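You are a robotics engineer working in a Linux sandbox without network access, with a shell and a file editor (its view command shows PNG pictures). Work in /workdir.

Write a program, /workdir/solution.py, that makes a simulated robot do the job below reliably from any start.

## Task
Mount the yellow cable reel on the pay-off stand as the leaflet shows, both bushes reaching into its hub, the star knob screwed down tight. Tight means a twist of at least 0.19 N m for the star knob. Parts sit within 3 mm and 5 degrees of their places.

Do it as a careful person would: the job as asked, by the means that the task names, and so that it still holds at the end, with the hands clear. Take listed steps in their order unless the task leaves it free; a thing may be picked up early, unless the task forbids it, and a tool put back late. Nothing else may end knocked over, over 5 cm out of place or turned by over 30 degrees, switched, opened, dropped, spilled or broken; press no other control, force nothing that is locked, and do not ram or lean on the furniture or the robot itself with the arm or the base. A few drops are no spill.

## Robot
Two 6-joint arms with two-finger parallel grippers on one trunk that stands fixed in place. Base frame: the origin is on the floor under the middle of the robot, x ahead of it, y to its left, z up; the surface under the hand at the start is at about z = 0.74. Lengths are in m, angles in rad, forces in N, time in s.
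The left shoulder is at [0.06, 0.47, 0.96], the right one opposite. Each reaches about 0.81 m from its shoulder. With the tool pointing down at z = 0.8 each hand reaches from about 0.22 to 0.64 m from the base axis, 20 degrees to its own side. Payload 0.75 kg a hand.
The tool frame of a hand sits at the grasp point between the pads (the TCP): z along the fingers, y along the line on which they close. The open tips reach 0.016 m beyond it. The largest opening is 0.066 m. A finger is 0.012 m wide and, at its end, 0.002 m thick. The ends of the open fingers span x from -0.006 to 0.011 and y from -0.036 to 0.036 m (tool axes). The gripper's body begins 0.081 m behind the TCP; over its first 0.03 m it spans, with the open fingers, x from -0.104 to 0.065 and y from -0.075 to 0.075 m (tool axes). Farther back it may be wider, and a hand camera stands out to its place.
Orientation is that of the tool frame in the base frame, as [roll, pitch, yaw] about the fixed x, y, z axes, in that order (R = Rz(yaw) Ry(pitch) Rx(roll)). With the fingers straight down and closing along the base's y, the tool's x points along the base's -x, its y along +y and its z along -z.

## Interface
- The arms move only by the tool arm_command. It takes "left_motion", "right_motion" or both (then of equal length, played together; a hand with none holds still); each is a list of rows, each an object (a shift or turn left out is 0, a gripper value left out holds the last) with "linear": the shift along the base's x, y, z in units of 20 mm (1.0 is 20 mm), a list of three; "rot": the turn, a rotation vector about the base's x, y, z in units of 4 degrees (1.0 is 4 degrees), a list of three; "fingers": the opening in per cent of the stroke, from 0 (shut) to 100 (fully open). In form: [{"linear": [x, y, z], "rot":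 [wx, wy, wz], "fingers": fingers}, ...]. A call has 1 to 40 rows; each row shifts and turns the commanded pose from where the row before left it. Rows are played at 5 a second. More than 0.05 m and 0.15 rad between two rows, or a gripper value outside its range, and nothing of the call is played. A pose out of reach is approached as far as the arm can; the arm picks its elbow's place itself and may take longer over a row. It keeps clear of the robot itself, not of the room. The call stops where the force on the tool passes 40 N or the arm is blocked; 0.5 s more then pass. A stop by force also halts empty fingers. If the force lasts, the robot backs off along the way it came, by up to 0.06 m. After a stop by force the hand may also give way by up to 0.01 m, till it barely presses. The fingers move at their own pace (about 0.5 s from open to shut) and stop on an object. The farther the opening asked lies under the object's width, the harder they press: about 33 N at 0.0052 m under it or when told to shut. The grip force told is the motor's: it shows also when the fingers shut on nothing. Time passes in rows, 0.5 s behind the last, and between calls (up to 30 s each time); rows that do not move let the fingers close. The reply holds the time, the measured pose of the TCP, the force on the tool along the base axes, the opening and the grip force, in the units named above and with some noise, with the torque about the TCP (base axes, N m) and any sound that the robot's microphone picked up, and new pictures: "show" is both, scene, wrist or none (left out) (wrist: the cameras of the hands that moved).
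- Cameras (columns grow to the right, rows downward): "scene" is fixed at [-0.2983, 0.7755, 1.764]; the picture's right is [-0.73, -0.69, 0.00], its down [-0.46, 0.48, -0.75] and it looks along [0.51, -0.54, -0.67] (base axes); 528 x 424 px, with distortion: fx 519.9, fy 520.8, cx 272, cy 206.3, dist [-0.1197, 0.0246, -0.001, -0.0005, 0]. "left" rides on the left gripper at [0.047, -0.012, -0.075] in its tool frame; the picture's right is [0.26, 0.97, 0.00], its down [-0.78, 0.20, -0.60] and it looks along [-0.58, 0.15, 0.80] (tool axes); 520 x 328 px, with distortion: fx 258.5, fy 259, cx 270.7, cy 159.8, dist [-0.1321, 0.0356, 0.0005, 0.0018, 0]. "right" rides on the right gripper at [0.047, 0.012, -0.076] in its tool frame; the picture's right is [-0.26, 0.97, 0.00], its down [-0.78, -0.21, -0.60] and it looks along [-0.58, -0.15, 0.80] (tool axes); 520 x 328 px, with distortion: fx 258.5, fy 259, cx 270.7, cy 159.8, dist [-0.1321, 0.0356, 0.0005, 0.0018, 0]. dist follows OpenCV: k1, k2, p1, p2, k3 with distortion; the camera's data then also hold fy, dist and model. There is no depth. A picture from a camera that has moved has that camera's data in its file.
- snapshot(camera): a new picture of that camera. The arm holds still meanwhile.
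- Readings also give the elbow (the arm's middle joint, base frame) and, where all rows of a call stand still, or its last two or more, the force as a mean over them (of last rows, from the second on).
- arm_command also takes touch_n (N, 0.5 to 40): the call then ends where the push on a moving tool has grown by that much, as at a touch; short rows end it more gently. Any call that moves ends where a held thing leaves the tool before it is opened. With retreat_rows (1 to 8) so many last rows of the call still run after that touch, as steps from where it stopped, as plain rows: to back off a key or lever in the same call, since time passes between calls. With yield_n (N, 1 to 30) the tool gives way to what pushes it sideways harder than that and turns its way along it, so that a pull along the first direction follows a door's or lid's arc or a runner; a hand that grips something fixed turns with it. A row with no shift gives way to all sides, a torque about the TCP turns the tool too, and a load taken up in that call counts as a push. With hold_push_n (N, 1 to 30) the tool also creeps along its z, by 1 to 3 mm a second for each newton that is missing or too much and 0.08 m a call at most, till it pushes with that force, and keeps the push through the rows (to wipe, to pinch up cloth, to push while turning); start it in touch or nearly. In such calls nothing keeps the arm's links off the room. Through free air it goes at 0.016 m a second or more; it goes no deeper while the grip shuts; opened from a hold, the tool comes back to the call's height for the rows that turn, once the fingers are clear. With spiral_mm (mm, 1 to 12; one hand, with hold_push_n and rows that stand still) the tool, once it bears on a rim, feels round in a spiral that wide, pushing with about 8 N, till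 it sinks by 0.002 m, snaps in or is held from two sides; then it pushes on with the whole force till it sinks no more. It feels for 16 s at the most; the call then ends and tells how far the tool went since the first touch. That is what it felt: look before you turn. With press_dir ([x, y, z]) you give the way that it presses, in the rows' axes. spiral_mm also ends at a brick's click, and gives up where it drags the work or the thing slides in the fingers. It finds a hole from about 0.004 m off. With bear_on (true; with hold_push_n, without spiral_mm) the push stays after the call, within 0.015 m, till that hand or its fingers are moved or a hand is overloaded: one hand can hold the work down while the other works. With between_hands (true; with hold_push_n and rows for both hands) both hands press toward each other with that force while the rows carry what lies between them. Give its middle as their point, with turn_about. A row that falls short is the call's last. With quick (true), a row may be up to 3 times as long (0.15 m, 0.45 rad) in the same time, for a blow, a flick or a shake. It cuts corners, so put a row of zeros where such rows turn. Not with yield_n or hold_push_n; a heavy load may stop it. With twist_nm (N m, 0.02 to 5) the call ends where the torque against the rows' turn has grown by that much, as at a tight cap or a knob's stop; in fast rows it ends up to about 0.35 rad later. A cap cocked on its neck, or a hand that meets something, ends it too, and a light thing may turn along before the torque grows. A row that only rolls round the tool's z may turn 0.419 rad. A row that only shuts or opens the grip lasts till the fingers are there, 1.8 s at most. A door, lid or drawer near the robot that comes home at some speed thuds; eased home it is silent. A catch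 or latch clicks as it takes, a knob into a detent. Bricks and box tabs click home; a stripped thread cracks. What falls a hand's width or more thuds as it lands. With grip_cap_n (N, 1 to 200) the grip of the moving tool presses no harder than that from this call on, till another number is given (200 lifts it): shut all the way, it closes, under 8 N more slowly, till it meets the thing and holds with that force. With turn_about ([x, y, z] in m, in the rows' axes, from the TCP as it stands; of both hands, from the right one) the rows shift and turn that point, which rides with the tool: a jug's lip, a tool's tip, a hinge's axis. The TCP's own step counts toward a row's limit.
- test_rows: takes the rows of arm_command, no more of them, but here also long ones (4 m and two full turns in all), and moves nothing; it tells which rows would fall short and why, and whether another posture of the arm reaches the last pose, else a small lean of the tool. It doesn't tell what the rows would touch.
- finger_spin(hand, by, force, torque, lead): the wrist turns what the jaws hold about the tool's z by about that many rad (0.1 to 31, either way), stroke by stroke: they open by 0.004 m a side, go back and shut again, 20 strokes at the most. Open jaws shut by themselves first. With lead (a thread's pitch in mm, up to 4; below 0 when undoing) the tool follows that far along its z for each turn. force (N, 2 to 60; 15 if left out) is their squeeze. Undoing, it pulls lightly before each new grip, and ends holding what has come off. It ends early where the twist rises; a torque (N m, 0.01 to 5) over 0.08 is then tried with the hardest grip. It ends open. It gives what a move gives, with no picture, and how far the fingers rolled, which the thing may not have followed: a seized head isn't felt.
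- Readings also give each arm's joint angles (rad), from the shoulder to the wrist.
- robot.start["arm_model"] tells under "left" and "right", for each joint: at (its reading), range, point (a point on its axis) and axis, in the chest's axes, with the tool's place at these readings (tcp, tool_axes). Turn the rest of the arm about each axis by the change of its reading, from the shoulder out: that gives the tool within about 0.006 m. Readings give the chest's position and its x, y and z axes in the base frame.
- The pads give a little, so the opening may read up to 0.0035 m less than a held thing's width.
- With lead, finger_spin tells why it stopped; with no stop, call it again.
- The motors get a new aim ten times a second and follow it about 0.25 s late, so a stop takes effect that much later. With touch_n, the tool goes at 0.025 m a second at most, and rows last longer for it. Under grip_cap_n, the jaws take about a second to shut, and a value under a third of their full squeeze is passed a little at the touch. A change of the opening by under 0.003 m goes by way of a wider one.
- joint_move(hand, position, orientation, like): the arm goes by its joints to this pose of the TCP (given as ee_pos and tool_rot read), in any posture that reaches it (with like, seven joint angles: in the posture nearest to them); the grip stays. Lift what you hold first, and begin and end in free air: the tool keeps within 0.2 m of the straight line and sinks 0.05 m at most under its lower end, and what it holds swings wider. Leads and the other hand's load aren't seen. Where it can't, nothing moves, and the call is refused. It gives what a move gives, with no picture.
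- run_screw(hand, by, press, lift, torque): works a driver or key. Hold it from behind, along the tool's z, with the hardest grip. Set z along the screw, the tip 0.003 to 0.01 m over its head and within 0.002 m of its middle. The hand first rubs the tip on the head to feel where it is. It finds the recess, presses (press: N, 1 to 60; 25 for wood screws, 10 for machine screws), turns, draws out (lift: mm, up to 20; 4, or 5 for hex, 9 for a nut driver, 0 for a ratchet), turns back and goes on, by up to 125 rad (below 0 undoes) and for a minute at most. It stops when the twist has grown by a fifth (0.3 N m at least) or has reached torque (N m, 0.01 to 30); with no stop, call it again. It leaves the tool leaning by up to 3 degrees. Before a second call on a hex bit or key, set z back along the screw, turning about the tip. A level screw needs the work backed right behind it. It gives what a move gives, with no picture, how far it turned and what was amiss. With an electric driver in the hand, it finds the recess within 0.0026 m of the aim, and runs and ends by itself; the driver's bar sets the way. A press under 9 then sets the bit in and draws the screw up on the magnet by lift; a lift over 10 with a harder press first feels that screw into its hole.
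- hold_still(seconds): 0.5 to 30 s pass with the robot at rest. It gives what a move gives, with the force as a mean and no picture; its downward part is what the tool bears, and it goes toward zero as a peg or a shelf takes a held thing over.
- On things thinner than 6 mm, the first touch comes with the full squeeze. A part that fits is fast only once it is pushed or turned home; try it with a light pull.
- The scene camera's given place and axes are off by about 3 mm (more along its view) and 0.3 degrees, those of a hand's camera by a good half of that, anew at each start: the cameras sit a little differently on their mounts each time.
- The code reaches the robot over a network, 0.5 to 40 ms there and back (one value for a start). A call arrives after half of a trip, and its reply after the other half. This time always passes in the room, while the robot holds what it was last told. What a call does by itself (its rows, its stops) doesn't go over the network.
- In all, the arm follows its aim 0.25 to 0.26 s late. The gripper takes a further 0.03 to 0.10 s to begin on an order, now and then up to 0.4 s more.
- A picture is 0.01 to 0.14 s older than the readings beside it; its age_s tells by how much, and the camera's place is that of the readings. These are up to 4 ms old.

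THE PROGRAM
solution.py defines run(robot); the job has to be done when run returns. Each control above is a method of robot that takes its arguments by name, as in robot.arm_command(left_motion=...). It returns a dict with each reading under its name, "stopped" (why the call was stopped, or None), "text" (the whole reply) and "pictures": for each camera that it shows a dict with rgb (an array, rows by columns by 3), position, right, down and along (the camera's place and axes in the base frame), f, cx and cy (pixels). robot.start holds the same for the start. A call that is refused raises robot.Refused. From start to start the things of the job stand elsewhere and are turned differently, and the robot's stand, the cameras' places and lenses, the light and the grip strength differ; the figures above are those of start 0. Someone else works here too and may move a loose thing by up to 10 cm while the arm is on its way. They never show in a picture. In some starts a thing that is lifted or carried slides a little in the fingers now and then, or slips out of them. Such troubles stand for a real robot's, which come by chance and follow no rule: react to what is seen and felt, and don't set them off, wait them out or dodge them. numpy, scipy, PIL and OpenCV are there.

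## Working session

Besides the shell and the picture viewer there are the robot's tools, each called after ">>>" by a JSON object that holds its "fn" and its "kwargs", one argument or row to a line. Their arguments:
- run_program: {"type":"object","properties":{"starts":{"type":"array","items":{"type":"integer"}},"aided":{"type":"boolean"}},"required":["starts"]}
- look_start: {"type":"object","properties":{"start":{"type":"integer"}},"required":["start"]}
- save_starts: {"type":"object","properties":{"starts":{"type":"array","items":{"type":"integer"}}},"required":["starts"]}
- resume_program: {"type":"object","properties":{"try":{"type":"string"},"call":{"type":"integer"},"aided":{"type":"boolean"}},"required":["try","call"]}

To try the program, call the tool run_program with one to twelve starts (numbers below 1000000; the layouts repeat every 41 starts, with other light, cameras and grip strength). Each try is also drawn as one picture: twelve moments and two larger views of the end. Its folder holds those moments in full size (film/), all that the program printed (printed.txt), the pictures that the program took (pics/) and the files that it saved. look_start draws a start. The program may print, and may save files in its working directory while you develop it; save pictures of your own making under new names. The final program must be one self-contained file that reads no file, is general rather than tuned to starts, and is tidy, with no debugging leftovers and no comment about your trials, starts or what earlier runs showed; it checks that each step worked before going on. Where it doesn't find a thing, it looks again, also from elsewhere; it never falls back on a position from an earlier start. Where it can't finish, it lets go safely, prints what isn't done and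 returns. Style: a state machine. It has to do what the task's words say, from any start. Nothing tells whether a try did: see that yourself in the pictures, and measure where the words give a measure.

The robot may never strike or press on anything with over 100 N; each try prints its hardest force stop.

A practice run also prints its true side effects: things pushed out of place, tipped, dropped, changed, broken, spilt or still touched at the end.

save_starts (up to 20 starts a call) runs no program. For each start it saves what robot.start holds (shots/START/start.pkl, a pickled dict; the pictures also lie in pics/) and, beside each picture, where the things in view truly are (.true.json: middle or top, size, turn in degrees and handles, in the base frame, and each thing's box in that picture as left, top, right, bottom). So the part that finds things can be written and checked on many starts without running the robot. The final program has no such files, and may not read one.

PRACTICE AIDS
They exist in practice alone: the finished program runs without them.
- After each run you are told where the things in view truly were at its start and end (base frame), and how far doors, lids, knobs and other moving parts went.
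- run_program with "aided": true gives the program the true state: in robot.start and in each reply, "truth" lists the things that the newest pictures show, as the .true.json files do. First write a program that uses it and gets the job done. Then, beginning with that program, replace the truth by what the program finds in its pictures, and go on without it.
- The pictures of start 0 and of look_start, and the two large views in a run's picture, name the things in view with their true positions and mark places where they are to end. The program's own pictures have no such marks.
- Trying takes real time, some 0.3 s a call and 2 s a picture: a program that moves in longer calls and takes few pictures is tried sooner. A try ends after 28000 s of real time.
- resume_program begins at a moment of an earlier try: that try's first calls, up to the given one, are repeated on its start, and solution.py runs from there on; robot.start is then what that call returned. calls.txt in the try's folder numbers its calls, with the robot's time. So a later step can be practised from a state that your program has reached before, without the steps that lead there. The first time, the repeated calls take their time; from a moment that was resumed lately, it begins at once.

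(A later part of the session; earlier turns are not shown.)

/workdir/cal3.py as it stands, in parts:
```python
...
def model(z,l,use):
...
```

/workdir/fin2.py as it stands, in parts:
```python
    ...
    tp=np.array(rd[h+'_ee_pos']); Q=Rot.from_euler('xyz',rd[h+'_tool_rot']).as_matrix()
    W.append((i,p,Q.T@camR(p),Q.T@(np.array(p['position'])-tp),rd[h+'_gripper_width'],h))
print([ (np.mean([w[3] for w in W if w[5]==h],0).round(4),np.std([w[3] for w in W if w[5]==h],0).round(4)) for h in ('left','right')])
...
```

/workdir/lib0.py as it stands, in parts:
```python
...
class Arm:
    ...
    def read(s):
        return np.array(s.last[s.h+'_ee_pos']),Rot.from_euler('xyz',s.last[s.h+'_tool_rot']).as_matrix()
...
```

```bash
cd /workdir; mkdir -p src; cat > src/10_base.py <<'E'
import cv2
import numpy as np
from scipy.ndimage import gaussian_filter1d
from scipy.optimize import least_squares

MM = 1e-3
DEG = np.pi / 180
UP = np.array([0.0, 0.0, 1.0])
TABLE_Z = 0.74


# ---------------------------------------------------------------- poses

def rotation(vector):
    return cv2.Rodrigues(np.asarray(vector, float))[0]


def rotation_vector(matrix):
    skew = 0.5 * (matrix - matrix.T)[[2, 0, 1], [1, 2, 0]]
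    sine, cosine = np.linalg.norm(skew), 0.5 * (np.trace(matrix) - 1)
    if cosine < -0.99:
        return cv2.Rodrigues(np.ascontiguousarray(matrix))[0].ravel()
    return skew * np.arctan2(sine, cosine) / max(sine, 1e-12)


def make_pose(position=(0, 0, 0), axes=np.eye(3)):
    """A 4 x 4 pose; the axes (columns) are made exactly orthonormal."""
    u, _, v = np.linalg.svd(axes)
    pose = np.eye(4)
    pose[:3, :3], pose[:3, 3] = u @ v, position
    return pose


def upright(position, yaw=0.0):
    return make_pose(position, rotation(UP * yaw))


def inverse(pose):
    return np.linalg.inv(pose)


def apply(pose, points):
    return np.asarray(points) @ pose[:3, :3].T + pose[:3, 3]


def nudged(pose, step):
    """The pose turned by step[:3] about its own origin and shifted by step[3:]."""
    out = pose.copy()
    out[:3, :3] = rotation(step[:3]) @ pose[:3, :3]
    out[:3, 3] += step[3:]
    return out


def raised(pose, height):
    return nudged(pose, np.r_[0, 0, 0, 0, 0, height])


def step_between(start, goal):
    """The step with nudged(start, step) == goal."""
    return np.r_[rotation_vector(goal[:3, :3] @ start[:3, :3].T), goal[:3, 3] - start[:3, 3]]


def yaw_of(pose):
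    return np.arctan2(pose[1, 0], pose[0, 0])


def tilt_of(pose):
    return np.arccos(np.clip(pose[2, 2], -1, 1))


def wrapped(angle, period=2 * np.pi):
    return (angle + period / 2) % period - period / 2


def heading(angle):
    return np.stack([np.cos(angle), np.sin(angle), 0 * angle], -1)


def level_distance(a, b):
    return np.linalg.norm((np.asarray(a)[..., :2] - np.asarray(b)[..., :2]), axis=-1)


def tool_axes(yaw, lean=0.0):
    """Fingers down, then leaning so that they point toward the heading yaw."""
    return rotation(UP * yaw) @ rotation([0, -lean, 0]) @ np.diag([-1.0, 1.0, -1.0])

E
cat > src/20_view.py <<'E'

# ---------------------------------------------------------------- pictures

def camera_pose(picture):
    axes = np.array([picture["right"], picture["down"], picture["along"]], float).T
    return make_pose(picture["position"], axes)


class View:
    """A picture with the pose of its camera and, on a hand, of the fingers in it."""

    def __init__(self, picture, pose, tool=None, opening=0.0):
        self.rgb = np.asarray(picture["rgb"], np.float32)
        self.focal = np.array([picture["f"], picture.get("fy", picture["f"])])
        self.centre = np.array([picture["cx"], picture["cy"]])
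        self.dist = np.array(picture.get("dist", np.zeros(5)), float)
        self.size = np.array(self.rgb.shape[1::-1])
        self.pose, self.tool, self.opening = pose, tool, opening

    @property
    def eye(self):
        return self.pose[:3, 3]

    def project(self, points):
        """Pixels of base-frame points; those behind or far beside the lens land outside."""
        local = (points - self.eye) @ self.pose[:3, :3]
        depth = np.maximum(local[..., 2], 1e-4)
        x, y = np.clip(local[..., 0] / depth, -2, 2), np.clip(local[..., 1] / depth, -2, 2)
        k1, k2, p1, p2, k3 = self.dist
        r = x * x + y * y
        gain = 1 + r * (k1 + r * (k2 + r * k3))
        bent = np.stack([x * gain + 2 * p1 * x * y + p2 * (r + 2 * x * x),
                         y * gain + 2 * p2 * x * y + p1 * (r + 2 * y * y)], -1)
        return bent * self.focal + self.centre

    def shows(self, points, margin=2 * MM):
        """Which points lie inside the picture and are not behind the hand's own fingers."""
        pixels = self.project(points)
        seen = np.all((pixels > 3) & (pixels < self.size - 4), -1)
        if self.tool is not None:
            to_tool = inverse(self.tool)
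            seen &= ~behind_fingers(apply(to_tool, self.eye), apply(to_tool, points),
                                    self.opening, margin)
        return seen

    def colours(self, pixels):
        """Interpolated colours at a 2-D array of pixels."""
        return cv2.remap(self.rgb, pixels.astype(np.float32), None, cv2.INTER_LINEAR,
                         borderMode=cv2.BORDER_REPLICATE)

    def normals(self, points, tangents):
        """Pixels of outline points, and unit vectors along and across the outline there."""
        pixels = self.project(points)
        along = self.project(points + tangents * 0.1 * MM) - pixels
        along /= np.maximum(np.linalg.norm(along, axis=-1, keepdims=True), 1e-9)
        return pixels, along, along[..., ::-1] * [1, -1]

    def edges(self, points, tangents, span, signal):
        """Search across the outline, span pixels each way: edge pixels, normals, strengths.

        signal holds for each point the weights of the colour mix that falls toward the
        outside of the outline; with all three zero any change of colour counts.
        """
        pixels, along, across = self.normals(points, tangents)
        offsets = np.arange(-span - 2, span + 2.01, 0.5)
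        line = pixels[:, None] + offsets[:, None] * across[:, None]
        profile = sum(self.colours(line + k * along[:, None]) for k in (-1, 0, 1)) / 3
        slope = gaussian_filter1d(profile, 1.4, axis=1, order=1) * 2
        strength = np.where(signal.any(1)[:, None], -(slope * signal[:, None]).sum(2),
                            np.linalg.norm(slope, axis=2) / np.sqrt(3))
        peaks = (strength >= np.roll(strength, 1, 1)) & (strength > np.roll(strength, -1, 1))
        merit = np.maximum(strength, 0) ** 0.7 * peaks * (1 - 0.6 * (offsets / (span + 1)) ** 2)
        best = merit[:, 3:-3].argmax(1) + 3
        row = np.arange(len(best))
        a, b, c = (strength[row, best + k] for k in (-1, 0, 1))
        found = offsets[best] + 0.5 * np.clip((a - c) / (2 * (a - 2 * b + c) - 1e-9), -1, 1)
        contrast = b * peaks[row, best] / (profile[row, best].mean(1) + 30)
        return pixels + found[:, None] * across, across, contrast


# A finger as a convex wedge: rows (normal, offset) in the tool frame, y from its inner face.
FINGER_WEDGE = np.array([[0, -1, 0, 0.0], [0, 0, 1, 16 * MM], [-0.965, 0, 0.262, 5.3 * MM],
                         [0.950, 0, 0.313, 13.5 * MM], [0, 0.925, 0.38, 8.7 * MM]])


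def behind_fingers(eye, points, opening, margin):
    """Whether the lines of sight from eye to the points (tool frame) pass through a finger."""
    hidden = np.zeros(points.shape[:-1], bool)
    for side in (1, -1):
        start = eye * [1, side, 1] - [0, opening / 2, 0]
        sight = (points - eye) * [1, side, 1]
        room = FINGER_WEDGE[:, 3] + margin - FINGER_WEDGE[:, :3] @ start
        rate = sight @ FINGER_WEDGE[:, :3].T
        limit = room / np.where(np.abs(rate) < 1e-9, 1e-9, rate)
        enter = np.where(rate < 0, limit, 0).max(-1)
        leave = np.where(rate >= 0, limit, 1).min(-1)
        hidden |= np.maximum(enter, 0) < np.minimum(leave, 1)
    return hidden


class Fit:
    """Where an outline lies in a picture, how sure that is, and how much of it has edges."""

    def __init__(self, pose, information=np.zeros((6, 6)), support=0.0, count=0):
        self.pose, self.information, self.support, self.count = pose, information, support, count

    @property
    def position(self):
        return self.pose[:3, 3]


def align(view, shape, guess, spread, spans=(6, 4, 2.5, 1.5, 1.5), hidden=None):
    """Pull a shape's outline onto the picture's edges.

    spread is how far the six parts of the pose may be expected to lie from the guess;
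    hidden(points) tells outline points that other things cover.
    """
    prior = np.diag(1 / np.asarray(spread, float) ** 2)
    pose = guess
    for span in spans:
        local, tangents, signal = shape.outline(apply(inverse(pose), view.eye))
        seen = view.shows(apply(pose, local), shape.margin)
        if hidden is not None:
            seen &= ~hidden(apply(pose, local))
        if seen.sum() < 8:
            return Fit(guess)
        local = local[seen]
        found, across, contrast = view.edges(apply(pose, local), tangents[seen] @ pose[:3, :3].T,
                                             span, signal[seen])
        trust = np.clip(contrast / shape.contrast - 0.5, 0, 1)

        def misses(place):
            return ((view.project(apply(place, local)) - found) * across).sum(1)

        miss = misses(pose)
        slopes = np.array([misses(nudged(pose, e * 1e-6)) - miss for e in np.eye(6)]).T / 1e-6
        step, offset = np.zeros(6), step_between(guess, pose)
        for scale in np.array([1.0, 0.6, 0.4, 0.3, 0.3]) * span:
            weight = trust / (1 + ((miss + slopes @ step) / scale) ** 2) ** 2 / max(span / 3, 0.7) ** 2
            information = slopes.T @ (slopes * weight[:, None])
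            step = -np.linalg.solve(information + prior, slopes.T @ (weight * miss) + prior @ offset)
        pose = nudged(pose, step)
    hits = trust * (np.abs(misses(pose)) < 1.0)
    return Fit(pose, information, hits.mean(), hits.sum())

E
cat > src/30_shapes.py <<'E'

# ---------------------------------------------------------------- shapes

def ring(radius, height, count):
    """Points and tangents of a level circle, counter-clockwise from above."""
    angle = np.arange(count) * 2 * np.pi / count
    return heading(angle) * radius + UP * height, heading(angle + np.pi / 2)


def segment(start, end, count):
    start, end = np.array(start, float), np.array(end, float)
    share = (np.arange(count)[:, None] + 1) / (count + 1)
    return start + share * (end - start), np.tile((end - start) / np.linalg.norm(end - start), (count, 1))


def joined(pieces):
    """One outline from pieces (points, tangents, signal)."""
    return (np.vstack([p[0] for p in pieces]), np.vstack([p[1] for p in pieces]),
            np.vstack([np.tile(p[2], (len(p[0]), 1)) for p in pieces]))


ANY = np.zeros(3)
BRIGHT = np.ones(3) / 3
GREEN = np.array([-1.0, 1.0, 0.0])


class Stand:
    """The pay-off stand; its origin lies on the table under the spindle."""
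    half, plate, collar, top = 99.4 * MM, 10 * MM, 20 * MM, 155 * MM
    margin, contrast = 2 * MM, 0.03

    def __init__(self, bare=True):
        self.bare = bare

    def outline(self, eye):
        pieces = []
        for k in range(4):
            out, side = heading(k * np.pi / 2), heading((k + 1) * np.pi / 2)
            middle = out * self.half + UP * (0 if eye @ out > self.half + 3 * MM else self.plate)
            pieces.append((*segment(middle - side * 0.096, middle + side * 0.096, 36), GREEN))
            points, tangents = ring(2.85 * MM, self.plate + 0.5 * MM, 8)
            pieces.append((points + (out + side) * 85.8 * MM, tangents, BRIGHT))
        if self.bare:
            points, tangents = ring(29.8 * MM, self.collar, 40)
            pieces.append((points, tangents, ANY))
        return joined(pieces)


class Fingers:
    """The outer contour of both fingertips, in the tool frame."""
    margin, contrast = 0.0, 0.08
    lines = np.array([[(-21.0, 5.25, -40), (-1.06, -0.17, 15.95)],
                      [(-1.06, -0.17, 15.95), (8.44, -0.17, 15.95)],
                      [(8.44, 2.78, 15.95), (15.92, 17.39, -20)]]) * MM

    def __init__(self, opening):
        self.opening = opening

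    def outline(self, eye):
        pieces = []
        for side in (1, -1):
            for line, count in zip((self.lines + [0, self.opening / 2, 0]) * [1, side, 1], (14, 5, 14)):
                pieces.append((*segment(*line[::side], count), -BRIGHT))
        return joined(pieces)

E
cat > src/50_arm.py <<'E'

# ---------------------------------------------------------------- arms

class Trouble(Exception):
    """A step did not come out as planned."""


class Chain:
    """The six joints of an arm, from the model that the robot gives."""

    def __init__(self, model, chest):
        self.used = [i for i, axis in enumerate(model["axis"]) if np.linalg.norm(axis) > 0.5]
        axes = np.array(model["axis"])[self.used] @ chest[:3, :3].T
        self.axes = axes / np.linalg.norm(axes, axis=1)[:, None]
        self.points = apply(chest, np.array(model["point"])[self.used])
        self.at = np.array(model["at"])[self.used]
        self.home = chest @ make_pose(model["tcp"], np.array(model["tool_axes"]).T)
        self.low, self.high = np.array(model["range"])[self.used].T
        self.shoulder = self.points[1]

    def forward(self, joints):
        """The tool's pose and the Jacobian (turn, then shift) at these joint angles."""
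        turn, shift = np.eye(3), np.zeros(3)
        axes, points = np.empty((6, 3)), np.empty((6, 3))
        for i, change in enumerate(joints - self.at):
            axes[i], points[i] = turn @ self.axes[i], turn @ self.points[i] + shift
            turn = turn @ rotation(self.axes[i] * change)
            shift = points[i] - turn @ self.points[i]
        pose = np.eye(4)
        pose[:3, :3], pose[:3, 3] = turn @ self.home[:3, :3], turn @ self.home[:3, 3] + shift
        return pose, np.vstack([axes.T, np.cross(axes, pose[:3, 3] - points).T])

    def solve(self, goal, joints):
        """Joint angles near the given ones that reach the goal, or None."""
        for _ in range(30):
            pose, jacobian = self.forward(joints)
            miss = step_between(pose, goal)
            if np.abs(miss).max() < 1e-6:
                return joints
            step = np.linalg.solve(jacobian.T @ jacobian + 1e-7 * np.eye(6), jacobian.T @ miss)
            joints = joints + step * min(1.0, 0.4 / np.abs(step).max())
            joints[2] = max(joints[2], ELBOW_STRAIGHT + 0.01)
        return None


ELBOW_STRAIGHT = 0.197
# Friction holds each joint back from its command by about this much.
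DEAD_BAND = np.array([0.12, 0.70, 0.52, 0.28, 0.30, 0.20]) * DEG
# How far off the readings may be: joints, camera turn and shift, foot of the arm.
ERROR_SPREAD = np.r_[np.array([2, 1, 1, 3, 3, 2]) * DEG, [0.3 * DEG] * 3, [0.7 * MM] * 3, [3 * MM] * 3]
FULL_OPENING = 66 * MM


class Arm:
    """One arm. All poses are true ones: the readings corrected by the estimated errors."""

    def __init__(self, robot, side):
        self.robot, self.side = robot, side
        start = robot.start
        chest = make_pose(start["chest position"], np.array(start["chest axes"]).T)
        self.chain = Chain(start["arm_model"][side], chest)
        self.errors = np.zeros(len(ERROR_SPREAD))
        self.lag = np.zeros(6)
        self.take(start)
        self.told_mount = inverse(self.chain.forward(self.joints)[0]) @ camera_pose(start["pictures"][side])
        self.mount_information = np.eye(3) / (2 * MM) ** 2
        self.mount_shift = np.zeros(3)

    def take(self, reply):
        """Store a reply's readings; the joints are refined from the finer tool pose."""
        roll, pitch, yaw = reply[self.side + "_tool_rot"]
        axes = rotation(UP * yaw) @ rotation([0, pitch, 0]) @ rotation([roll, 0, 0])
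        told = np.array(reply[self.side + "_joint angles"])[self.chain.used]
        self.joints = self.refined(told, make_pose(reply[self.side + "_ee_pos"], axes))
        self.opening = reply[self.side + "_gripper_width"]
        self.force = np.array(reply[self.side + "_ft_force"])
        self.torque = np.array(reply[self.side + "_torque"])
        self.stopped = reply["stopped"]

    def refined(self, joints, told_pose):
        pose, jacobian = self.chain.forward(joints)
        weight = np.array([0.3, 0.3, 0.3, 1, 1, 1])
        a, b = jacobian * weight[:, None], step_between(pose, told_pose) * weight
        return joints + np.linalg.solve(a.T @ a + 1e-4 * np.eye(6), a.T @ b)

    def tool_at(self, joints, errors):
        return nudged(self.chain.forward(joints + errors[:6])[0], np.r_[0, 0, 0, errors[12:]])

    def camera_at(self, joints, errors):
        mount = nudged(self.told_mount, errors[6:12] + np.r_[0, 0, 0, self.mount_shift])
        return self.tool_at(joints, errors) @ mount

    @property
    def pose(self):
        return self.tool_at(self.joints, self.errors)

    def joints_for(self, goal, near):
        """The joint readings at which the tool is truly at the goal, or None."""
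        joints = self.chain.solve(nudged(goal, np.r_[0, 0, 0, -self.errors[12:]]), near + self.errors[:6])
        return None if joints is None else joints - self.errors[:6]

    def bearing(self, point):
        offset = np.asarray(point)[:2] - self.chain.shoulder[:2]
        return np.arctan2(offset[1], offset[0])

    def reaches(self, goal, bend=20 * DEG):
        """Whether the goal is reached with a bent elbow and the wrist clear of its limits."""
        wrist = apply(goal, [0, 0, -0.2])
        if not 0.2 < np.linalg.norm(wrist - self.chain.shoulder) < 0.61:
            return False
        waist = self.bearing(wrist) * self.chain.axes[0, 2]
        roll = wrapped(yaw_of(goal) + np.pi - self.bearing(wrist))
        joints = self.joints_for(goal, np.array([waist, 0.4, 1.4, 0, 1.2, -roll * self.chain.axes[0, 2] ** 2 * -1]))
        return (joints is not None and joints[2] > ELBOW_STRAIGHT + bend and joints[4] > 0.3
                and abs(joints[3]) < 1.4 and np.all(joints > self.chain.low + 0.1)
                and np.all(joints < self.chain.high - 0.1))

    def command(self, rows, **options):
        self.take(self.robot.arm_command(**{self.side + "_motion": rows}, **options))

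    def follow(self, path, rest=0, fingers=None, **options):
        """Play tool poses, one a row, leading each joint by its dead band."""
        start = joints = self.joints
        lag, rows, sense = self.lag, [], np.zeros(6)
        aim = self.chain.forward(joints + lag)[0]
        for goal in path:
            ahead = self.joints_for(goal, joints)
            if ahead is None:
                raise Trouble(f"the {self.side} hand cannot reach a pose on its way")
            moving = np.abs(ahead - joints) > 0.03 * DEG
            sense = np.where(moving, np.sign(ahead - joints), sense)
            lag = np.where(moving, sense * DEAD_BAND, lag)
            joints, before, aim = ahead, aim, self.chain.forward(ahead + lag)[0]
            step = step_between(before, aim)
            rows.append({"linear": (step[3:] / 0.02).tolist(), "rot": (step[:3] / (4 * DEG)).tolist()})
        if fingers is not None:
            rows[0]["fingers"] = 100 * min(fingers / FULL_OPENING, 1.0)
        self.command(rows + [{}] * rest, **options)
        moved = np.abs(self.joints - start) > 0.1 * DEG
        held_back = np.clip(joints + lag - self.joints, -DEAD_BAND, DEAD_BAND)
        self.lag = np.zeros(6) if self.stopped else np.where(moved, sense * DEAD_BAND, held_back)

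    def move(self, goal, speed=0.15, rest=0, fingers=None, **options):
        """Go straight to the goal at about this speed (m/s)."""
        while True:
            start = self.pose
            step = step_between(start, goal)
            count = int(np.ceil(max(np.linalg.norm(step[3:]) / (speed / 5),
                                    np.linalg.norm(step[:3]) / min(speed, 0.11), 1)))
            shares = np.arange(1, count + 1)[:36] / count
            self.follow([nudged(start, step * s) for s in shares], rest, fingers, **options)
            if count <= 36 or self.stopped:
                return

    def settle(self, goal, within=0.7 * MM, slack=1.0 * MM, tries=8):
        """Correct until the tool is this near the goal sideways, and slack in height."""
        for _ in range(tries):
            miss = step_between(self.pose, goal)
            if (np.linalg.norm(miss[3:5]) < within and abs(miss[5]) < slack
                    and np.linalg.norm(miss[:3]) < within / MM * DEG):
                return True
            self.move(goal, 0.05, rest=1)
        return False

    def grip(self, opening, **options):
        self.command([{"fingers": 100 * min(opening / FULL_OPENING, 1.0)}, {}, {}], **options)

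    def look(self):
        """A picture from this hand at rest."""
        reply = self.robot.arm_command(**{self.side + "_motion": [{}]}, show="wrist")
        self.take(reply)
        picture = reply["pictures"].get(self.side) or self.robot.snapshot(camera=self.side)["pictures"][self.side]
        return self.view_of(picture)

    def view_of(self, picture):
        if self.opening > FULL_OPENING - 2 * MM:
            self.measure_mount(picture)
        view = View(picture, self.camera_at(self.joints, self.errors), self.pose, self.opening)
        view.joints = self.joints
        return view

    def measure_mount(self, picture):
        """Find how the camera sits on its mount from the open fingers in its picture."""
        view = View(picture, nudged(self.told_mount, np.r_[0, 0, 0, self.mount_shift]))
        known = np.trace(self.mount_information) > 1e8
        spans = (2.5, 1.5) if known else (16, 10, 6, 3, 1.5)
        fit = align(view, Fingers(self.opening), np.eye(4), [1e-6] * 3 + [3 * MM] * 3, spans)
        if fit.support > 0.6:
            self.mount_information += fit.information[3:, 3:]
            self.mount_shift -= np.linalg.solve(self.mount_information, fit.information[3:, 3:] @ fit.position)

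E
cat > src/40_find.py <<'E'

# ---------------------------------------------------------------- finding things

CELL = 2 * MM
MAP_X, MAP_Y = np.arange(0.10, 0.85, CELL), np.arange(-0.70, 0.70, CELL)


def top_view(view, height):
    """The picture laid onto a level plane: colours, and where it shows that plane."""
    x, y = np.meshgrid(MAP_X, MAP_Y, indexing="ij")
    points = np.stack([x, y, np.full_like(x, height)], -1)
    return view.colours(view.project(points)), view.shows(points)


def spot_stand(view):
    """The rough pose of the green square plate in a picture, or None."""
    colours, seen = top_view(view, TABLE_Z + Stand.plate)
    red, green, blue = np.moveaxis(cv2.blur(colours, (3, 3)), 2, 0)
    is_green = (green - red > 0.12 * green + 4) & (green > 1.02 * blue)
    evidence = np.where(is_green, 1.0, np.where(green < 70, -0.2, -1.0)) * seen
    evidence = evidence[::2, ::2].astype(np.float32)
    grid = np.stack(np.meshgrid(*[np.arange(-45, 46) * 2 * CELL] * 2, indexing="ij"), -1)
    best = (0.0, None)
    for yaw in np.arange(-45, 45, 5) * DEG:
        reach = np.abs(grid @ rotation(UP * yaw)[:2, :2]).max(-1)
        inside, rim = reach < Stand.half, (reach > Stand.half) & (reach < Stand.half + 0.03)
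        fill = cv2.filter2D(evidence, -1, (inside / inside.sum()).astype(np.float32))
        spill = cv2.filter2D(evidence, -1, (rim / rim.sum()).astype(np.float32))
        score = np.minimum(fill, -1.5 * spill) + 0.3 * (fill - spill)
        i, j = np.unravel_index(score.argmax(), score.shape)
        if score[i, j] > best[0]:
            best = (score[i, j], upright([MAP_X[2 * i], MAP_Y[2 * j], TABLE_Z], yaw))
    return best[1] if best[0] > 0.55 else None


def fit_stand(view, guess, bare=True, rough=False, hidden=None):
    """The stand's pose as it appears in this picture, or None."""
    spread = [6 * DEG] * 3 + [0.03] * 3 if rough else [1.5 * DEG] * 3 + [6 * MM] * 3
    spans = (20, 14, 9, 6, 4, 2.5, 1.5, 1.5) if rough else (8, 5, 3, 2, 1.5)
    fit = align(view, Stand(bare), guess, spread, spans, hidden)
    return fit if fit.support > 0.55 and fit.count > 50 else None


class Calibration:
    """The stand's pose and both arms' errors, fitted to all sightings of the stand."""
    floor = np.diag(np.r_[[0.15 * DEG] * 3, [0.3 * MM] * 3] ** 2)

    def __init__(self, arms, stand):
        self.arms, self.first_guess, self.stand = arms, stand, stand
        self.sightings = []

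    def add(self, arm, view, fit):
        """Take in a sighting by a hand, or by the fixed camera (arm None), and fit anew."""
        spread = np.linalg.inv(fit.information + np.eye(6) * 10) + self.floor
        if arm is None:
            spread += np.diag(np.r_[[0.4 * DEG] * 3, [6 * MM] * 3] ** 2)
        quarter = wrapped(yaw_of(self.stand) - yaw_of(fit.pose), np.pi / 2)
        seen = fit.pose @ upright([0, 0, 0], yaw_of(self.stand) - yaw_of(fit.pose) - quarter)
        self.sightings.append((arm, view, view.pose, seen, np.linalg.cholesky(np.linalg.inv(spread)).T))
        self.refit(arm)

    def refit(self, arm):
        def unpack(x):
            errors = {a: a.errors for a in self.arms}
            errors.update({arm: x[3:] * ERROR_SPREAD} if arm else {})
            return nudged(self.first_guess, np.r_[0, 0, x[2], x[:2], 0] * 0.1), errors

        def misses(x):
            stand, errors = unpack(x)
            out = [x]
            for owner, view, assumed, seen, weight in self.sightings:
                camera = owner.camera_at(view.joints, errors[owner]) if owner else assumed
                miss = weight @ step_between(seen, assumed @ inverse(camera) @ stand)
                out.append(miss / (1 + miss @ miss / 100) ** 0.25)
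            return np.concatenate(out)

        offset = step_between(self.first_guess, self.stand)[[3, 4, 2]] / 0.1
        start = np.r_[offset, arm.errors / ERROR_SPREAD] if arm else offset
        self.stand, errors = unpack(least_squares(misses, start, max_nfev=12).x)
        for a in self.arms:
            a.errors = errors[a]

E
cat > t_core.py <<'E'
import pickle,glob,time
exec(''.join(open(f).read() for f in sorted(glob.glob('src/[1-5]*.py'))))
np.set_printoptions(linewidth=200,suppress=True)
D=pickle.load(open('runs/005_start0/log.pkl','rb'))
class Rb: start=D['start']
arms={h:Arm(Rb,h) for h in('left','right')}
p=D['log'][0]['pic']; v=View(p,camera_pose(p)); t=time.time(); g=spot_stand(v); print(g[:3,3],yaw_of(g),time.time()-t)
f=fit_stand(v,g); print(f.position,f.support,f.count,np.degrees(step_between(g,f.pose)[:3]))
cal=Calibration(list(arms.values()),g); cal.add(None,v,f)
for l in D['log'][1:7]+D['log'][27:33]:
    a=arms[l['cam']]; a.take(l['read']); t=time.time(); v=a.view_of(l['pic'])
    first=not a.errors.any()
    g=spot_stand(v) if first else cal.stand
    f=fit_stand(v,g,rough=first)
    if f is None: print('fail'); continue
    d=step_between(cal.stand,f.pose); cal.add(a,v,f)
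    print(a.side,round(f.support,2),round(f.count),np.degrees(d[:3]).round(2),(d[3:]*1e3).round(1),'|',np.degrees(a.errors[:6]).round(1),(a.errors[12:]*1e3).round(1),(a.mount_shift*1e3).round(1),cal.stand[:2,3].round(4),round(time.time()-t,1))
E
python3 t_core.py
```

```text
Traceback (most recent call last):
  File "/workdir/t_core.py", line 7, in <module>
    p=D['log'][0]['pic']; v=View(p,camera_pose(p)); t=time.time(); g=spot_stand(v); print(g[:3,3],yaw_of(g),time.time()-t)
                                                                                          ~^^^^^^
TypeError: 'NoneType' object is not subscriptable
```

```bash
cd /workdir; cat > t2.py <<'E'
import pickle,glob,time
exec(''.join(open(f).read() for f in sorted(glob.glob('src/[1-5]*.py'))))
D=pickle.load(open('runs/005_start0/log.pkl','rb'))
p=D['log'][0]['pic']; v=View(p,camera_pose(p)); c,s=top_view(v,.75)
cv2.imwrite('view/a.png',np.hstack([cv2.resize(p['rgb'],(467,375)),(c*s[...,None])[::-1,::-1]])[:,:,::-1])
print(c[150,430],c[120,380])
E
python3 t2.py
```

```text
[86.1875  81.03125 76.0625 ] [ 92.75    116.03125  94.83789][ WARN:0@0.651] global loadsave.cpp:1063 imwrite_ Unsupported depth image for selected encoder is fallbacked to CV_8U.
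```

View /workdir/view/a.png

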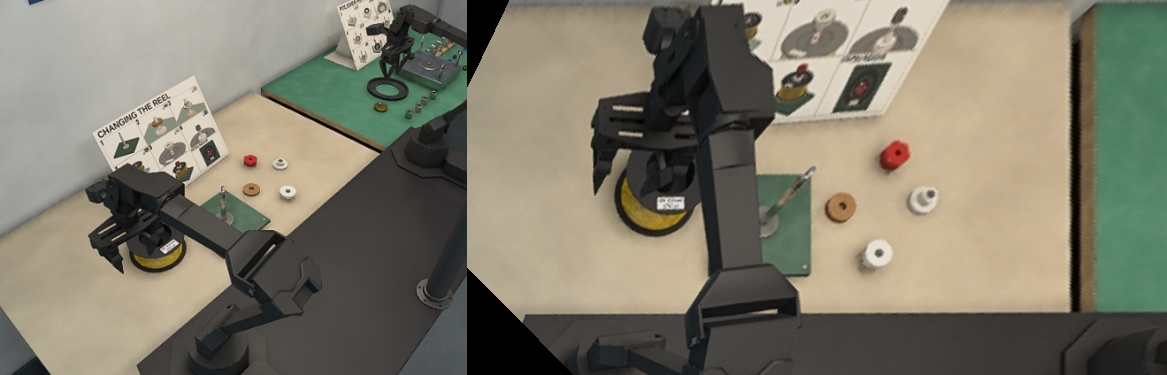

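```bash
cd /workdir; python3 - <<'E'
s=open('src/40_find.py').read()
i=s.index('class Calibration')
s=s[:i]+'''class Calibration:
    """The stand's pose and both arms' errors, fitted to all sightings of the stand."""
    floor = np.diag(np.r_[[0.15 * DEG] * 3, [0.3 * MM] * 3] ** 2)

    def __init__(self, arms):
        self.arms, self.stand, self.sightings = arms, None, []

    def count(self, arm):
        return sum(sighting[0] is arm for sighting in self.sightings)

    def add(self, arm, view, fit):
        """Take in a sighting and fit anew; the view gets its corrected pose."""
        if self.stand is None:
            self.stand = upright([*fit.position[:2], TABLE_Z], yaw_of(fit.pose))
        turn = yaw_of(self.stand) - yaw_of(fit.pose)
        seen = fit.pose @ upright([0, 0, 0], turn - wrapped(turn, np.pi / 2))
        spread = np.linalg.inv(fit.information + np.eye(6) * 10) + self.floor
        weight = np.linalg.cholesky(np.linalg.inv(spread)).T
        self.sightings.append((arm, view.joints, view.pose, seen, weight))
        self.refit()
        view.pose, view.tool = arm.camera_at(view.joints, arm.errors), arm.tool_at(view.joints, arm.errors)

    def refit(self):
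        """Gauss-Newton steps over the stand's place and turn and the errors of both arms."""
        size = len(ERROR_SPREAD)

        def miss(sighting, x):
            arm, joints, assumed, seen, weight = sighting
            stand = nudged(self.stand, np.r_[0, 0, x[2], x[:2], 0])
            camera = arm.camera_at(joints, arm.errors + x[3:])
            return weight @ step_between(seen, assumed @ inverse(camera) @ stand)

        prior = np.r_[1, 1, 1, np.tile(1 / ERROR_SPREAD ** 2, len(self.arms))]
        for _ in range(3):
            normal = np.diag(prior)
            pull = -prior * np.concatenate([np.zeros(3)] + [arm.errors for arm in self.arms])
            for sighting in self.sightings:
                now = miss(sighting, np.zeros(3 + size))
                slopes = np.array([miss(sighting, e * 1e-6) - now for e in np.eye(3 + size)]).T / 1e-6
                own = np.r_[0:3, 3 + size * self.arms.index(sighting[0]) + np.arange(size)]
                trust = 1 / np.sqrt(1 + now @ now / 30)
                normal[np.ix_(own, own)] += trust * slopes.T @ slopes
                pull[own] -= trust * slopes.T @ now
            step = np.linalg.solve(normal, pull)
            self.stand = nudged(self.stand, np.r_[0, 0, step[2], step[:2], 0])
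            for arm, change in zip(self.arms, step[3:].reshape(-1, size)):
                arm.errors = arm.errors + change

'''
open('src/40_find.py','w').write(s)
s=open('src/10_base.py').read().replace('from scipy.optimize import least_squares\n','')
open('src/10_base.py','w').write(s)
s=open('src/50_arm.py').read().replace("-roll * self.chain.axes[0, 2] ** 2 * -1]","roll]")
open('src/50_arm.py','w').write(s)
E
cat > t_core.py <<'E'
import pickle,glob,time
exec(''.join(open(f).read() for f in sorted(glob.glob('src/[1-5]*.py'))))
np.set_printoptions(linewidth=200,suppress=True)
D=pickle.load(open('runs/005_start0/log.pkl','rb'))
class Rb: start=D['start']
arms={h:Arm(Rb,h) for h in('left','right')}
cal=Calibration(list(arms.values()))
for l in D['log'][1:9]+D['log'][27:33]:
    a=arms[l['cam']]; a.take(l['read']); t=time.time(); v=a.view_of(l['pic'])
    first=cal.count(a)<2
    g=spot_stand(v) if first else cal.stand
    f=None if g is None else fit_stand(v,g,rough=first)
    if f is None: print('fail',g); continue
    d=step_between(g,f.pose); cal.add(a,v,f)
    print(a.side[0],round(f.support,2),round(f.count),np.degrees(d[:3]).round(2),(d[3:]*1e3).round(1),'|',np.degrees(a.errors[:6]).round(1),(a.errors[12:]*1e3).round(1),(a.mount_shift*1e3).round(1),cal.stand[:2,3].round(4),round(time.time()-t,1))
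for a in arms.values():
  for y in (-60,0,60):
    p=np.array([.4,0.05,.9]); T=make_pose(p,tool_axes(a.bearing(p)+y*DEG,20*DEG)); print(a.reaches(T),a.joints_for(T,a.joints))
E
python3 t_core.py
```

```text
fail [[1.    0.    0.    0.392]
 [0.    1.    0.    0.104]
 [0.    0.    1.    0.74 ]
 [0.    0.    0.    1.   ]]
fail [[1.    0.    0.    0.36 ]
 [0.    1.    0.    0.144]
 [0.    0.    1.    0.74 ]
 [0.    0.    0.    1.   ]]
fail [[ 0.9961947  -0.08715574  0.          0.388     ]
 [ 0.08715574  0.9961947   0.          0.12      ]
 [ 0.          0.          1.          0.74      ]
 [ 0.          0.          0.          1.        ]]
fail [[1.    0.    0.    0.376]
 [0.    1.    0.    0.116]
 [0.    0.    1.    0.74 ]
 [0.    0.    0.    1.   ]]
fail [[1.    0.    0.    0.372]
 [0.    1.    0.    0.124]
 [0.    0.    1.    0.74 ]
 [0.    0.    0.    1.   ]]
fail [[ 0.9961947  -0.08715574  0.          0.388     ]
 [ 0.08715574  0.9961947   0.          0.112     ]
 [ 0.          0.          1.          0.74      ]
 [ 0.          0.          0.          1.        ]]
fail [[1.    0.    0.    0.368]
 [0.    1.    0.    0.128]
 [0.    0.    1.    0.74 ]
 [0.    0.    0.    1.   ]]
fail [[1.    0.    0.    0.38 ]
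 [0.    1.    0.    0.124]
 [0.    0.    1.    0.74 ]
 [0.    0.    0.    1.   ]]
fail [[1.    0.    0.    0.396]
 [0.    1.    0.    0.116]
 [0.    0.    1.    0.74 ]
 [0.    0.    0.    1.   ]]
fail [[1.    0.    0.    0.396]
 [0.    1.    0.    0.1  ]
 [0.    0.    1.    0.74 ]
 [0.    0.    0.    1.   ]]
fail [[1.    0.    0.    0.396]
 [0.    1.    0.    0.108]
 [0.    0.    1.    0.74 ]
 [0.    0.    0.    1.   ]]
fail [[1.    0.    0.    0.396]
 [0.    1.    0.    0.108]
 [0.    0.    1.    0.74 ]
 [0.    0.    0.    1.   ]]
fail [[1.    0.    0.    0.396]
 [0.    1.    0.    0.104]
 [0.    0.    1.    0.74 ]
 [0.    0.    0.    1.   ]]
fail [[1.    0.    0.    0.392]
 [0.    1.    0.    0.108]
 [0.    0.    1.    0.74 ]
 [0.    0.    0.    1.   ]]
True [ 0.77390028  0.61429573  1.23705405  0.34720486  1.16972725 -1.28144053]
True [ 0.89004453  0.48679393  1.45786739 -0.00003898  0.84844457 -0.00073167]
True [ 1.00627119  0.61401356  1.23769575 -0.34739831  1.16940895  1.28018505]
False [ 1.09175824  1.08183118  0.35712156 -0.31648611  1.55536887  1.12818705]
True [ 0.99138592  0.79436276  0.91000975 -0.00000122  1.08893576 -0.00078856]
False [ 0.89102882  1.08204573  0.35665252  0.3164219   1.55568604 -1.12963942]
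```

```bash
cd /workdir; sed -i 's/along\[\.\.\., ::-1\] \* \[1, -1\]/along[..., ::-1] * [-1, 1]/' src/20_view.py; sed -i 's/line\[::side\]/line[::-side]/' src/30_shapes.py; sed -i 's/1.2, roll\]/1.2, -roll * self.chain.axes[0, 2]]/' src/50_arm.py; python3 t_core.py | head -14
```

```text
l 0.8 126 [-3.19  2.68  0.93] [-3.4  1.4 18.9] | [-0.   0.3  0.1 -3.8 -1.9  0. ] [-0.  -0.  -0.5] [0.2 0.4 1.9] [0.4056 0.1276] 0.8
l 0.87 167 [0.08 1.24 0.41] [10.  -1.2 -4.1] | [-0.   0.3 -0.2 -4.2 -1.9  0. ] [ 0.  -0.  -0.6] [0.2 0.4 1.9] [0.4104 0.129 ] 0.6
l 0.78 136 [ 0.28 -0.54  0.27] [-0.4  1.1 -0.3] | [ 0.   0.9 -0.9 -4.1 -1.5  0.4] [-0.   0.  -0.7] [0.2 0.4 2. ] [0.4118 0.1278] 0.1
l 0.95 143 [-0.36  0.52 -0.28] [-1.2  0.8 -1. ] | [-0.   0.5 -0.3 -4.2 -1.8  0.6] [ 0.  -0.  -0.8] [0.2 0.4 2. ] [0.4106 0.1297] 0.1
l 0.97 159 [-0.41  0.45 -0.11] [-0.8 -0.3  0.1] | [ 0.   0.4 -0.2 -4.3 -1.9  0.7] [ 0.  -0.   0.2] [0.2 0.4 2. ] [0.4104 0.1302] 0.2
l 0.83 127 [-0.02 -0.67  0.05] [-0.3 -0.5 -0.6] | [ 0.   0.5 -0.2 -4.3 -1.9  0.8] [-0.   0.   0.6] [0.2 0.4 2. ] [0.4103 0.1301] 0.2
l 0.95 150 [-0.15  0.45 -0.06] [0.1 0.  0.1] | [-0.   0.5 -0.2 -4.3 -1.9  0.9] [-0.   0.   0.5] [0.2 0.4 2. ] [0.4104 0.1302] 0.2
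l 0.88 132 [-0.44  0.01 -0.11] [-0.7  0.8  0.2] | [ 0.   0.5 -0.3 -4.3 -1.8  0.9] [-0.  -0.   0.2] [0.2 0.4 2. ] [0.4105 0.1303] 0.2
r 0.81 140 [-0.03  2.33 -0.45] [-1.7  0.4  5.8] | [ 0.8  0.2 -0.  -1.3 -2.  -0.3] [ 0.1  0.3 -0.3] [-0.5  2.3  0.4] [0.4031 0.1226] 0.7
r 0.91 165 [ 0.39 -0.14  0.11] [3.9 1.9 3.1] | [ 0.5  0.6 -0.4 -1.1 -2.  -0.9] [0.1 1.5 0.6] [-0.5  2.3  0.4] [0.4047 0.1229] 0.7
r 0.91 165 [ 0.5  -0.01  0.14] [-0.4  0.5 -0.5] | [ 0.5  0.7 -0.3 -1.1 -2.1 -0.9] [0.1 1.5 1.3] [-0.5  2.3  0.4] [0.4049 0.1231] 0.4
r 0.85 166 [-0.11 -0.33  0.03] [-0.5  1.1 -0.1] | [ 0.4  0.4 -0.  -1.1 -2.2 -0.7] [0.1 1.6 0.6] [-0.5  2.3  0.4] [0.4042 0.1224] 0.4
r 0.93 141 [ 0.51 -0.06  0.28] [ 0.1 -0.3 -0.5] | [ 0.4  0.4  0.1 -1.1 -2.2 -0.8] [0.1 2.1 0.7] [-0.5  2.3  0.4] [0.4045 0.1222] 0.4
r 0.94 182 [ 0.13 -0.57 -0.07] [ 0.1  0.3 -1.1] | [ 0.4  0.4  0.1 -1.1 -2.2 -0.7] [0.1 1.9 1.1] [-0.5  2.3  0.4] [0.4043 0.1222] 0.5
```

```bash
cd /workdir; cat > dev.py <<'E'

import pickle
np.set_printoptions(linewidth=200,suppress=True)
LOG=[]
def keep(v,tag,**kw):
    LOG.append(dict(tag=tag,rgb=v.rgb.astype(np.uint8),focal=v.focal,centre=v.centre,dist=v.dist,pose=v.pose,tool=v.tool,opening=v.opening,**kw)); return v
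def viewpoint(arm,target,dist,yaw=0,lean=0,aim=(-0.45,0,0.89)):
    Q=tool_axes(arm.bearing(target)+yaw*DEG,lean*DEG)
    return make_pose(np.array(target)-Q@np.array(aim)*dist-Q@np.array([0.047,0,-0.075]),Q)
def park(arm):
    p=[0.30,0.47 if arm.side=='left' else -0.47,1.0]; arm.move(make_pose(p,tool_axes(0)))
def calibrate(robot,S=(0.42,0.05,0.76)):
    arms={h:Arm(robot,h) for h in('left','right')}; cal=Calibration(list(arms.values()))
    for a in arms.values(): a.view_of(robot.start['pictures'][a.side])
    park(arms['right'])
    for a in arms.values():
        for d,y,l in ((.36,0,0),(.3,-30,-5),(.3,30,-5),(.3,0,-20),(.33,0,15)):
            c=S if cal.stand is None else cal.stand[:3,3]+[0,0,.02]
            T=viewpoint(a,c,d,y,l)
            if not a.reaches(T) or T[2,3]<.92: print('skip',a.side,d,y,l,T[:3,3]); continue
            a.move(T); v=a.look(); first=cal.count(a)<1
            g=spot_stand(v) if first else cal.stand
            f=None if g is None else fit_stand(v,g,rough=cal.count(a)<2)
            if f is None: print('fail',g); continue
            e=step_between(g,f.pose); cal.add(a,v,f); keep(v,'stand')
            print(a.side[0],round(f.support,2),round(f.count),np.degrees(e[:3]).round(2),(e[3:]*1e3).round(1),np.degrees(a.errors[:6]).round(1),cal.stand[:2,3].round(4))
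        park(a)
    return arms['left'],arms['right'],cal
def truth(robot):
    T={}
    for t in robot.start['truth']:
        n=t['name'].split()[-1]
        if n=='bush': n='lower' if t['tilt']<90 else 'upper'
        T[n]=np.array(t['centre'])
    return T
def err(a,T): 
    e=step_between(T,a.pose); return 'rot %s pos %s'%(np.degrees(e[:3]).round(2),(e[3:]*1e3).round(1))
def dump(**kw): pickle.dump(dict(log=LOG,**kw),open('log.pkl','wb'))
E
cat > exp.py <<'E'
def run(robot):
    L,R,cal=calibrate(robot); T=truth(robot)
    for n,a in (('disc',R),('lower',R),('upper',R),('knob',R),('spring',L),('reel',L)):
        c=T[n]+[0.006,0.003,0]
        a.move(make_pose([*c[:2]-0.05*heading(a.bearing(c))[:2],0.93],tool_axes(a.bearing(c),10*DEG)))
        for d,y,l in (((.125,0,-15),(.13,0,10),(.15,0,35)) if n!='reel' else ((.2,0,-20),(.2,0,5),(.24,0,25))):
            P=viewpoint(a,c,d,y,l,(-.47,0,.88)); P[2,3]=max(P[2,3],.79)
            if not a.reaches(P) or P[0,3]<0.24: print('skip',n,l); continue
            a.move(P); e=err(a,P); a.move(P,rest=1); print(n,e,'->',err(a,P)); keep(a.look(),n)
        a.move(raised(a.pose,0.93-a.pose[2,3]))
        if n=='knob': park(a)
    c=cal.stand[:3,3]+[0,0,.14]
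    for d,y,l in ((.13,0,5),(.14,0,35),(.15,0,55)):
        P=viewpoint(L,c,d,y,l,(-.47,0,.88)); L.move(P); print(L.settle(P),err(L,P)); keep(L.look(),'stud')
    dump(stand=cal.stand,truth=T)
E
cat > build.sh <<'E'
cd /workdir; cat src/[1-5]*.py dev.py exp.py > solution.py
E
sh build.sh
```

```text
(no output)
```

>>> {"fn": "run_program", "kwargs": {
  "starts": [0],
  "aided": true
}}

```text
start 0: the program ran to its end; ended at 111 s after 82 calls; force stops 0; side effects: none; picture: runs/008_start0/film.png
truly, at the start (base frame, m): cork brake disc middle [0.433, -0.043, 0.744], turned 145.0 degrees; flanged bush middle [0.446, -0.204, 0.752], turned -19.0 degrees; yellow cable reel middle [0.462, 0.325, 0.773], turned -90.0 degrees; flanged bush middle [0.331, -0.103, 0.752], turned -106.0 degrees; brake spring middle [0.261, 0.135, 0.751], turned -63.0 degrees; star knob middle [0.528, -0.14, 0.752], turned -21.0 degrees
truly, at the end (base frame, m): cork brake disc middle [0.401, -0.113, 0.744], turned 144.0 degrees; flanged bush middle [0.446, -0.204, 0.752], turned -19.0 degrees; yellow cable reel middle [0.462, 0.325, 0.773], turned -90.0 degrees; flanged bush middle [0.331, -0.103, 0.752], turned -106.0 degrees; brake spring middle [0.261, 0.135, 0.751], turned -63.0 degrees; star knob middle [0.528, -0.14, 0.752], turned -21.0 degrees; pay-off leaflet middle [0.698, 0.089, 0.873], turned -86.0 degrees; orbit crank middle [0.377, -0.765, 0.753], turned -90.0 degrees
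l 0.96 159 [-1.61  4.75  0.83] [ 1.1 -0.2 -1. ] [-0.   0.2  0.1 -4.6 -2.1  0. ] [0.411  0.1315]
l 0.93 154 [-0.14  0.07 -0.2 ] [-1.1  1.  -0.2] [ 0.   0.1  0.2 -4.5 -1.9  0.9] [0.4101 0.1337]
l 0.96 187 [-0.21  0.22 -0.02] [-0.5 -0.6 -0.2] [ 0.   0.1  0.2 -4.6 -1.8  1.4] [0.4104 0.1346]
l 0.96 156 [ 0.15  0.13 -0.02] [ 0.5 -0.4  0.6] [-0.   0.3 -0.2 -4.6 -1.6  1.2] [0.4115 0.1333]
l 0.88 162 [-0.33 -0.25 -0.24] [ 1.5 -1.6 -3.5] [-0.   0.7 -0.  -4.5 -2.3  0.9] [0.4125 0.1313]
skip right 0.36 0 0 [0.35428702 0.03210526 1.0054    ]
skip right 0.3 -30 -5 [0.35081124 0.09625868 0.95893909]
skip right 0.3 30 -5 [0.41198778 0.06036061 0.95893909]
skip right 0.3 0 -20 [0.40387181 0.11660634 0.97051876]
r 0.89 145 [-0.63  1.06 -1.33] [ 6.   7.  -3.9] [ 0.4  0.1 -0.2 -0.6 -1.   0.1] [0.401  0.1192]
skip disc -15
disc rot [ 0.24 -0.48  0.32] pos [-0.1  0.1  1. ] -> rot [ 0.08  0.19 -0.31] pos [-0.1 -0.4 -0.7]
skip disc 35
lower rot [0.32 0.08 0.08] pos [-4.  -4.  -1.9] -> rot [-0.2   0.34 -0.04] pos [ 0.5  0.3 -0.5]
lower rot [0.21 0.17 0.26] pos [-0.4  1.7  1.2] -> rot [-0.28 -0.18 -0.  ] pos [-0.4 -1.1 -0.8]
skip lower 35
upper rot [-0.45 -0.22  0.16] pos [ 1.7 -4.6 -3.5] -> rot [-0.05  0.11 -0.22] pos [-2.1  2.3 -0.5]
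upper rot [-0.32  0.28  0.82] pos [ 0.3 -1.5  1.9] -> rot [ 0.21 -0.27 -0.27] pos [-0.7  0.  -1.1]
skip upper 35
skip knob -15
knob rot [ 0.12 -0.24  0.21] pos [-2.4 -0.8 -1.2] -> rot [-0.05  0.19 -0.13] pos [ 0.6  0.1 -0.7]
skip knob 35
spring rot [ 0.4  -0.04 -0.22] pos [-1.5  3.9 -1.5] -> rot [-0.17  0.34  0.25] pos [-0.1 -1.8 -0.4]
spring rot [-0.18 -0.17  0.48] pos [1.5 1.2 1.4] -> rot [ 0.03  0.27 -0.18] pos [-1.4 -0.6 -0.6]
skip spring 35
reel rot [ 0.25 -0.33  0.08] pos [-0.1 -0.9 -1.3] -> rot [-0.39  0.26  0.03] pos [ 1.6 -1.5  0.4]
reel rot [0.33 0.33 0.05] pos [-0.7  3.6 -3.7] -> rot [-0.43  0.14  0.1 ] pos [-1.8 -1.8  0.8]
reel rot [ 0.57 -0.3  -0.03] pos [1.7 0.9 1.9] -> rot [-0.3   0.36  0.03] pos [-1.9 -1.2 -3. ]
False rot [-0.35 -0.14 -0.19] pos [-0.3 -0.3 -0. ]
True rot [-0.04 -0.19  0.19] pos [-0.1  0.5 -0.3]
True rot [ 0.31  0.09 -0.35] pos [-0.3  0.  -0.3]
```

```bash
cd /workdir; cat > tl.py <<'E'
import pickle,glob,time,sys
exec(''.join(open(f).read() for f in sorted(glob.glob('/workdir/src/[1-5]*.py'))))
np.set_printoptions(linewidth=200,suppress=True)
def mkview(l):
    v=View(dict(rgb=l['rgb'],f=l['focal'][0],fy=l['focal'][1],cx=l['centre'][0],cy=l['centre'][1],dist=l['dist']),l['pose'],l['tool'],l['opening']); return v
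def crop(v,c,half,size=400,pts=(),gamma=1.0,label=''):
    u=v.project(np.array(c,float)); s=size/(2*half)
    M=np.array([[-s,0,size/2+s*u[0]],[0,-s,size/2+s*u[1]]])
    im=cv2.warpAffine((255*(v.rgb[:,:,::-1]/255)**gamma).astype(np.uint8),M,(size,size),flags=cv2.INTER_CUBIC)
    for P,col in pts:
        for q in v.project(P)@M[:,:2].T+M[:,2]: cv2.circle(im,(int(q[0]*16),int(q[1]*16)),14,col,-1,cv2.LINE_AA,4)
    cv2.putText(im,label,(3,14),0,0.45,(0,0,255),1)
    return im
def sheet(ims,cols,name='/workdir/view/a.png'):
    ims=list(ims)
    while len(ims)%cols: ims.append(np.zeros_like(ims[0]))
    cv2.imwrite(name,np.vstack([np.hstack(ims[i:i+cols]) for i in range(0,len(ims),cols)]))
E
python3 - <<'E'
exec(open('tl.py').read())
D=pickle.load(open('runs/008_start0/log.pkl','rb')); ims=[]
for l in D['log']:
    if l['tag']=='stand': continue
    v=mkview(l); c=D['truth'].get(l['tag'],D['stand'][:3,3]+[0,0,.14])+([.010,.011,0] if l['tag'] in('spring','reel') else [.002,0,0] if l['tag']!='stud' else [.011,.012,0])
    ims.append(crop(v,c,{'reel':130,'spring':50,'stud':50}.get(l['tag'],70),380,gamma=.5 if l['tag']=='reel' else 1,label=l['tag']))
sheet(ims[1:10]+ims[11:],4)
E
```

```text
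(no output)
```

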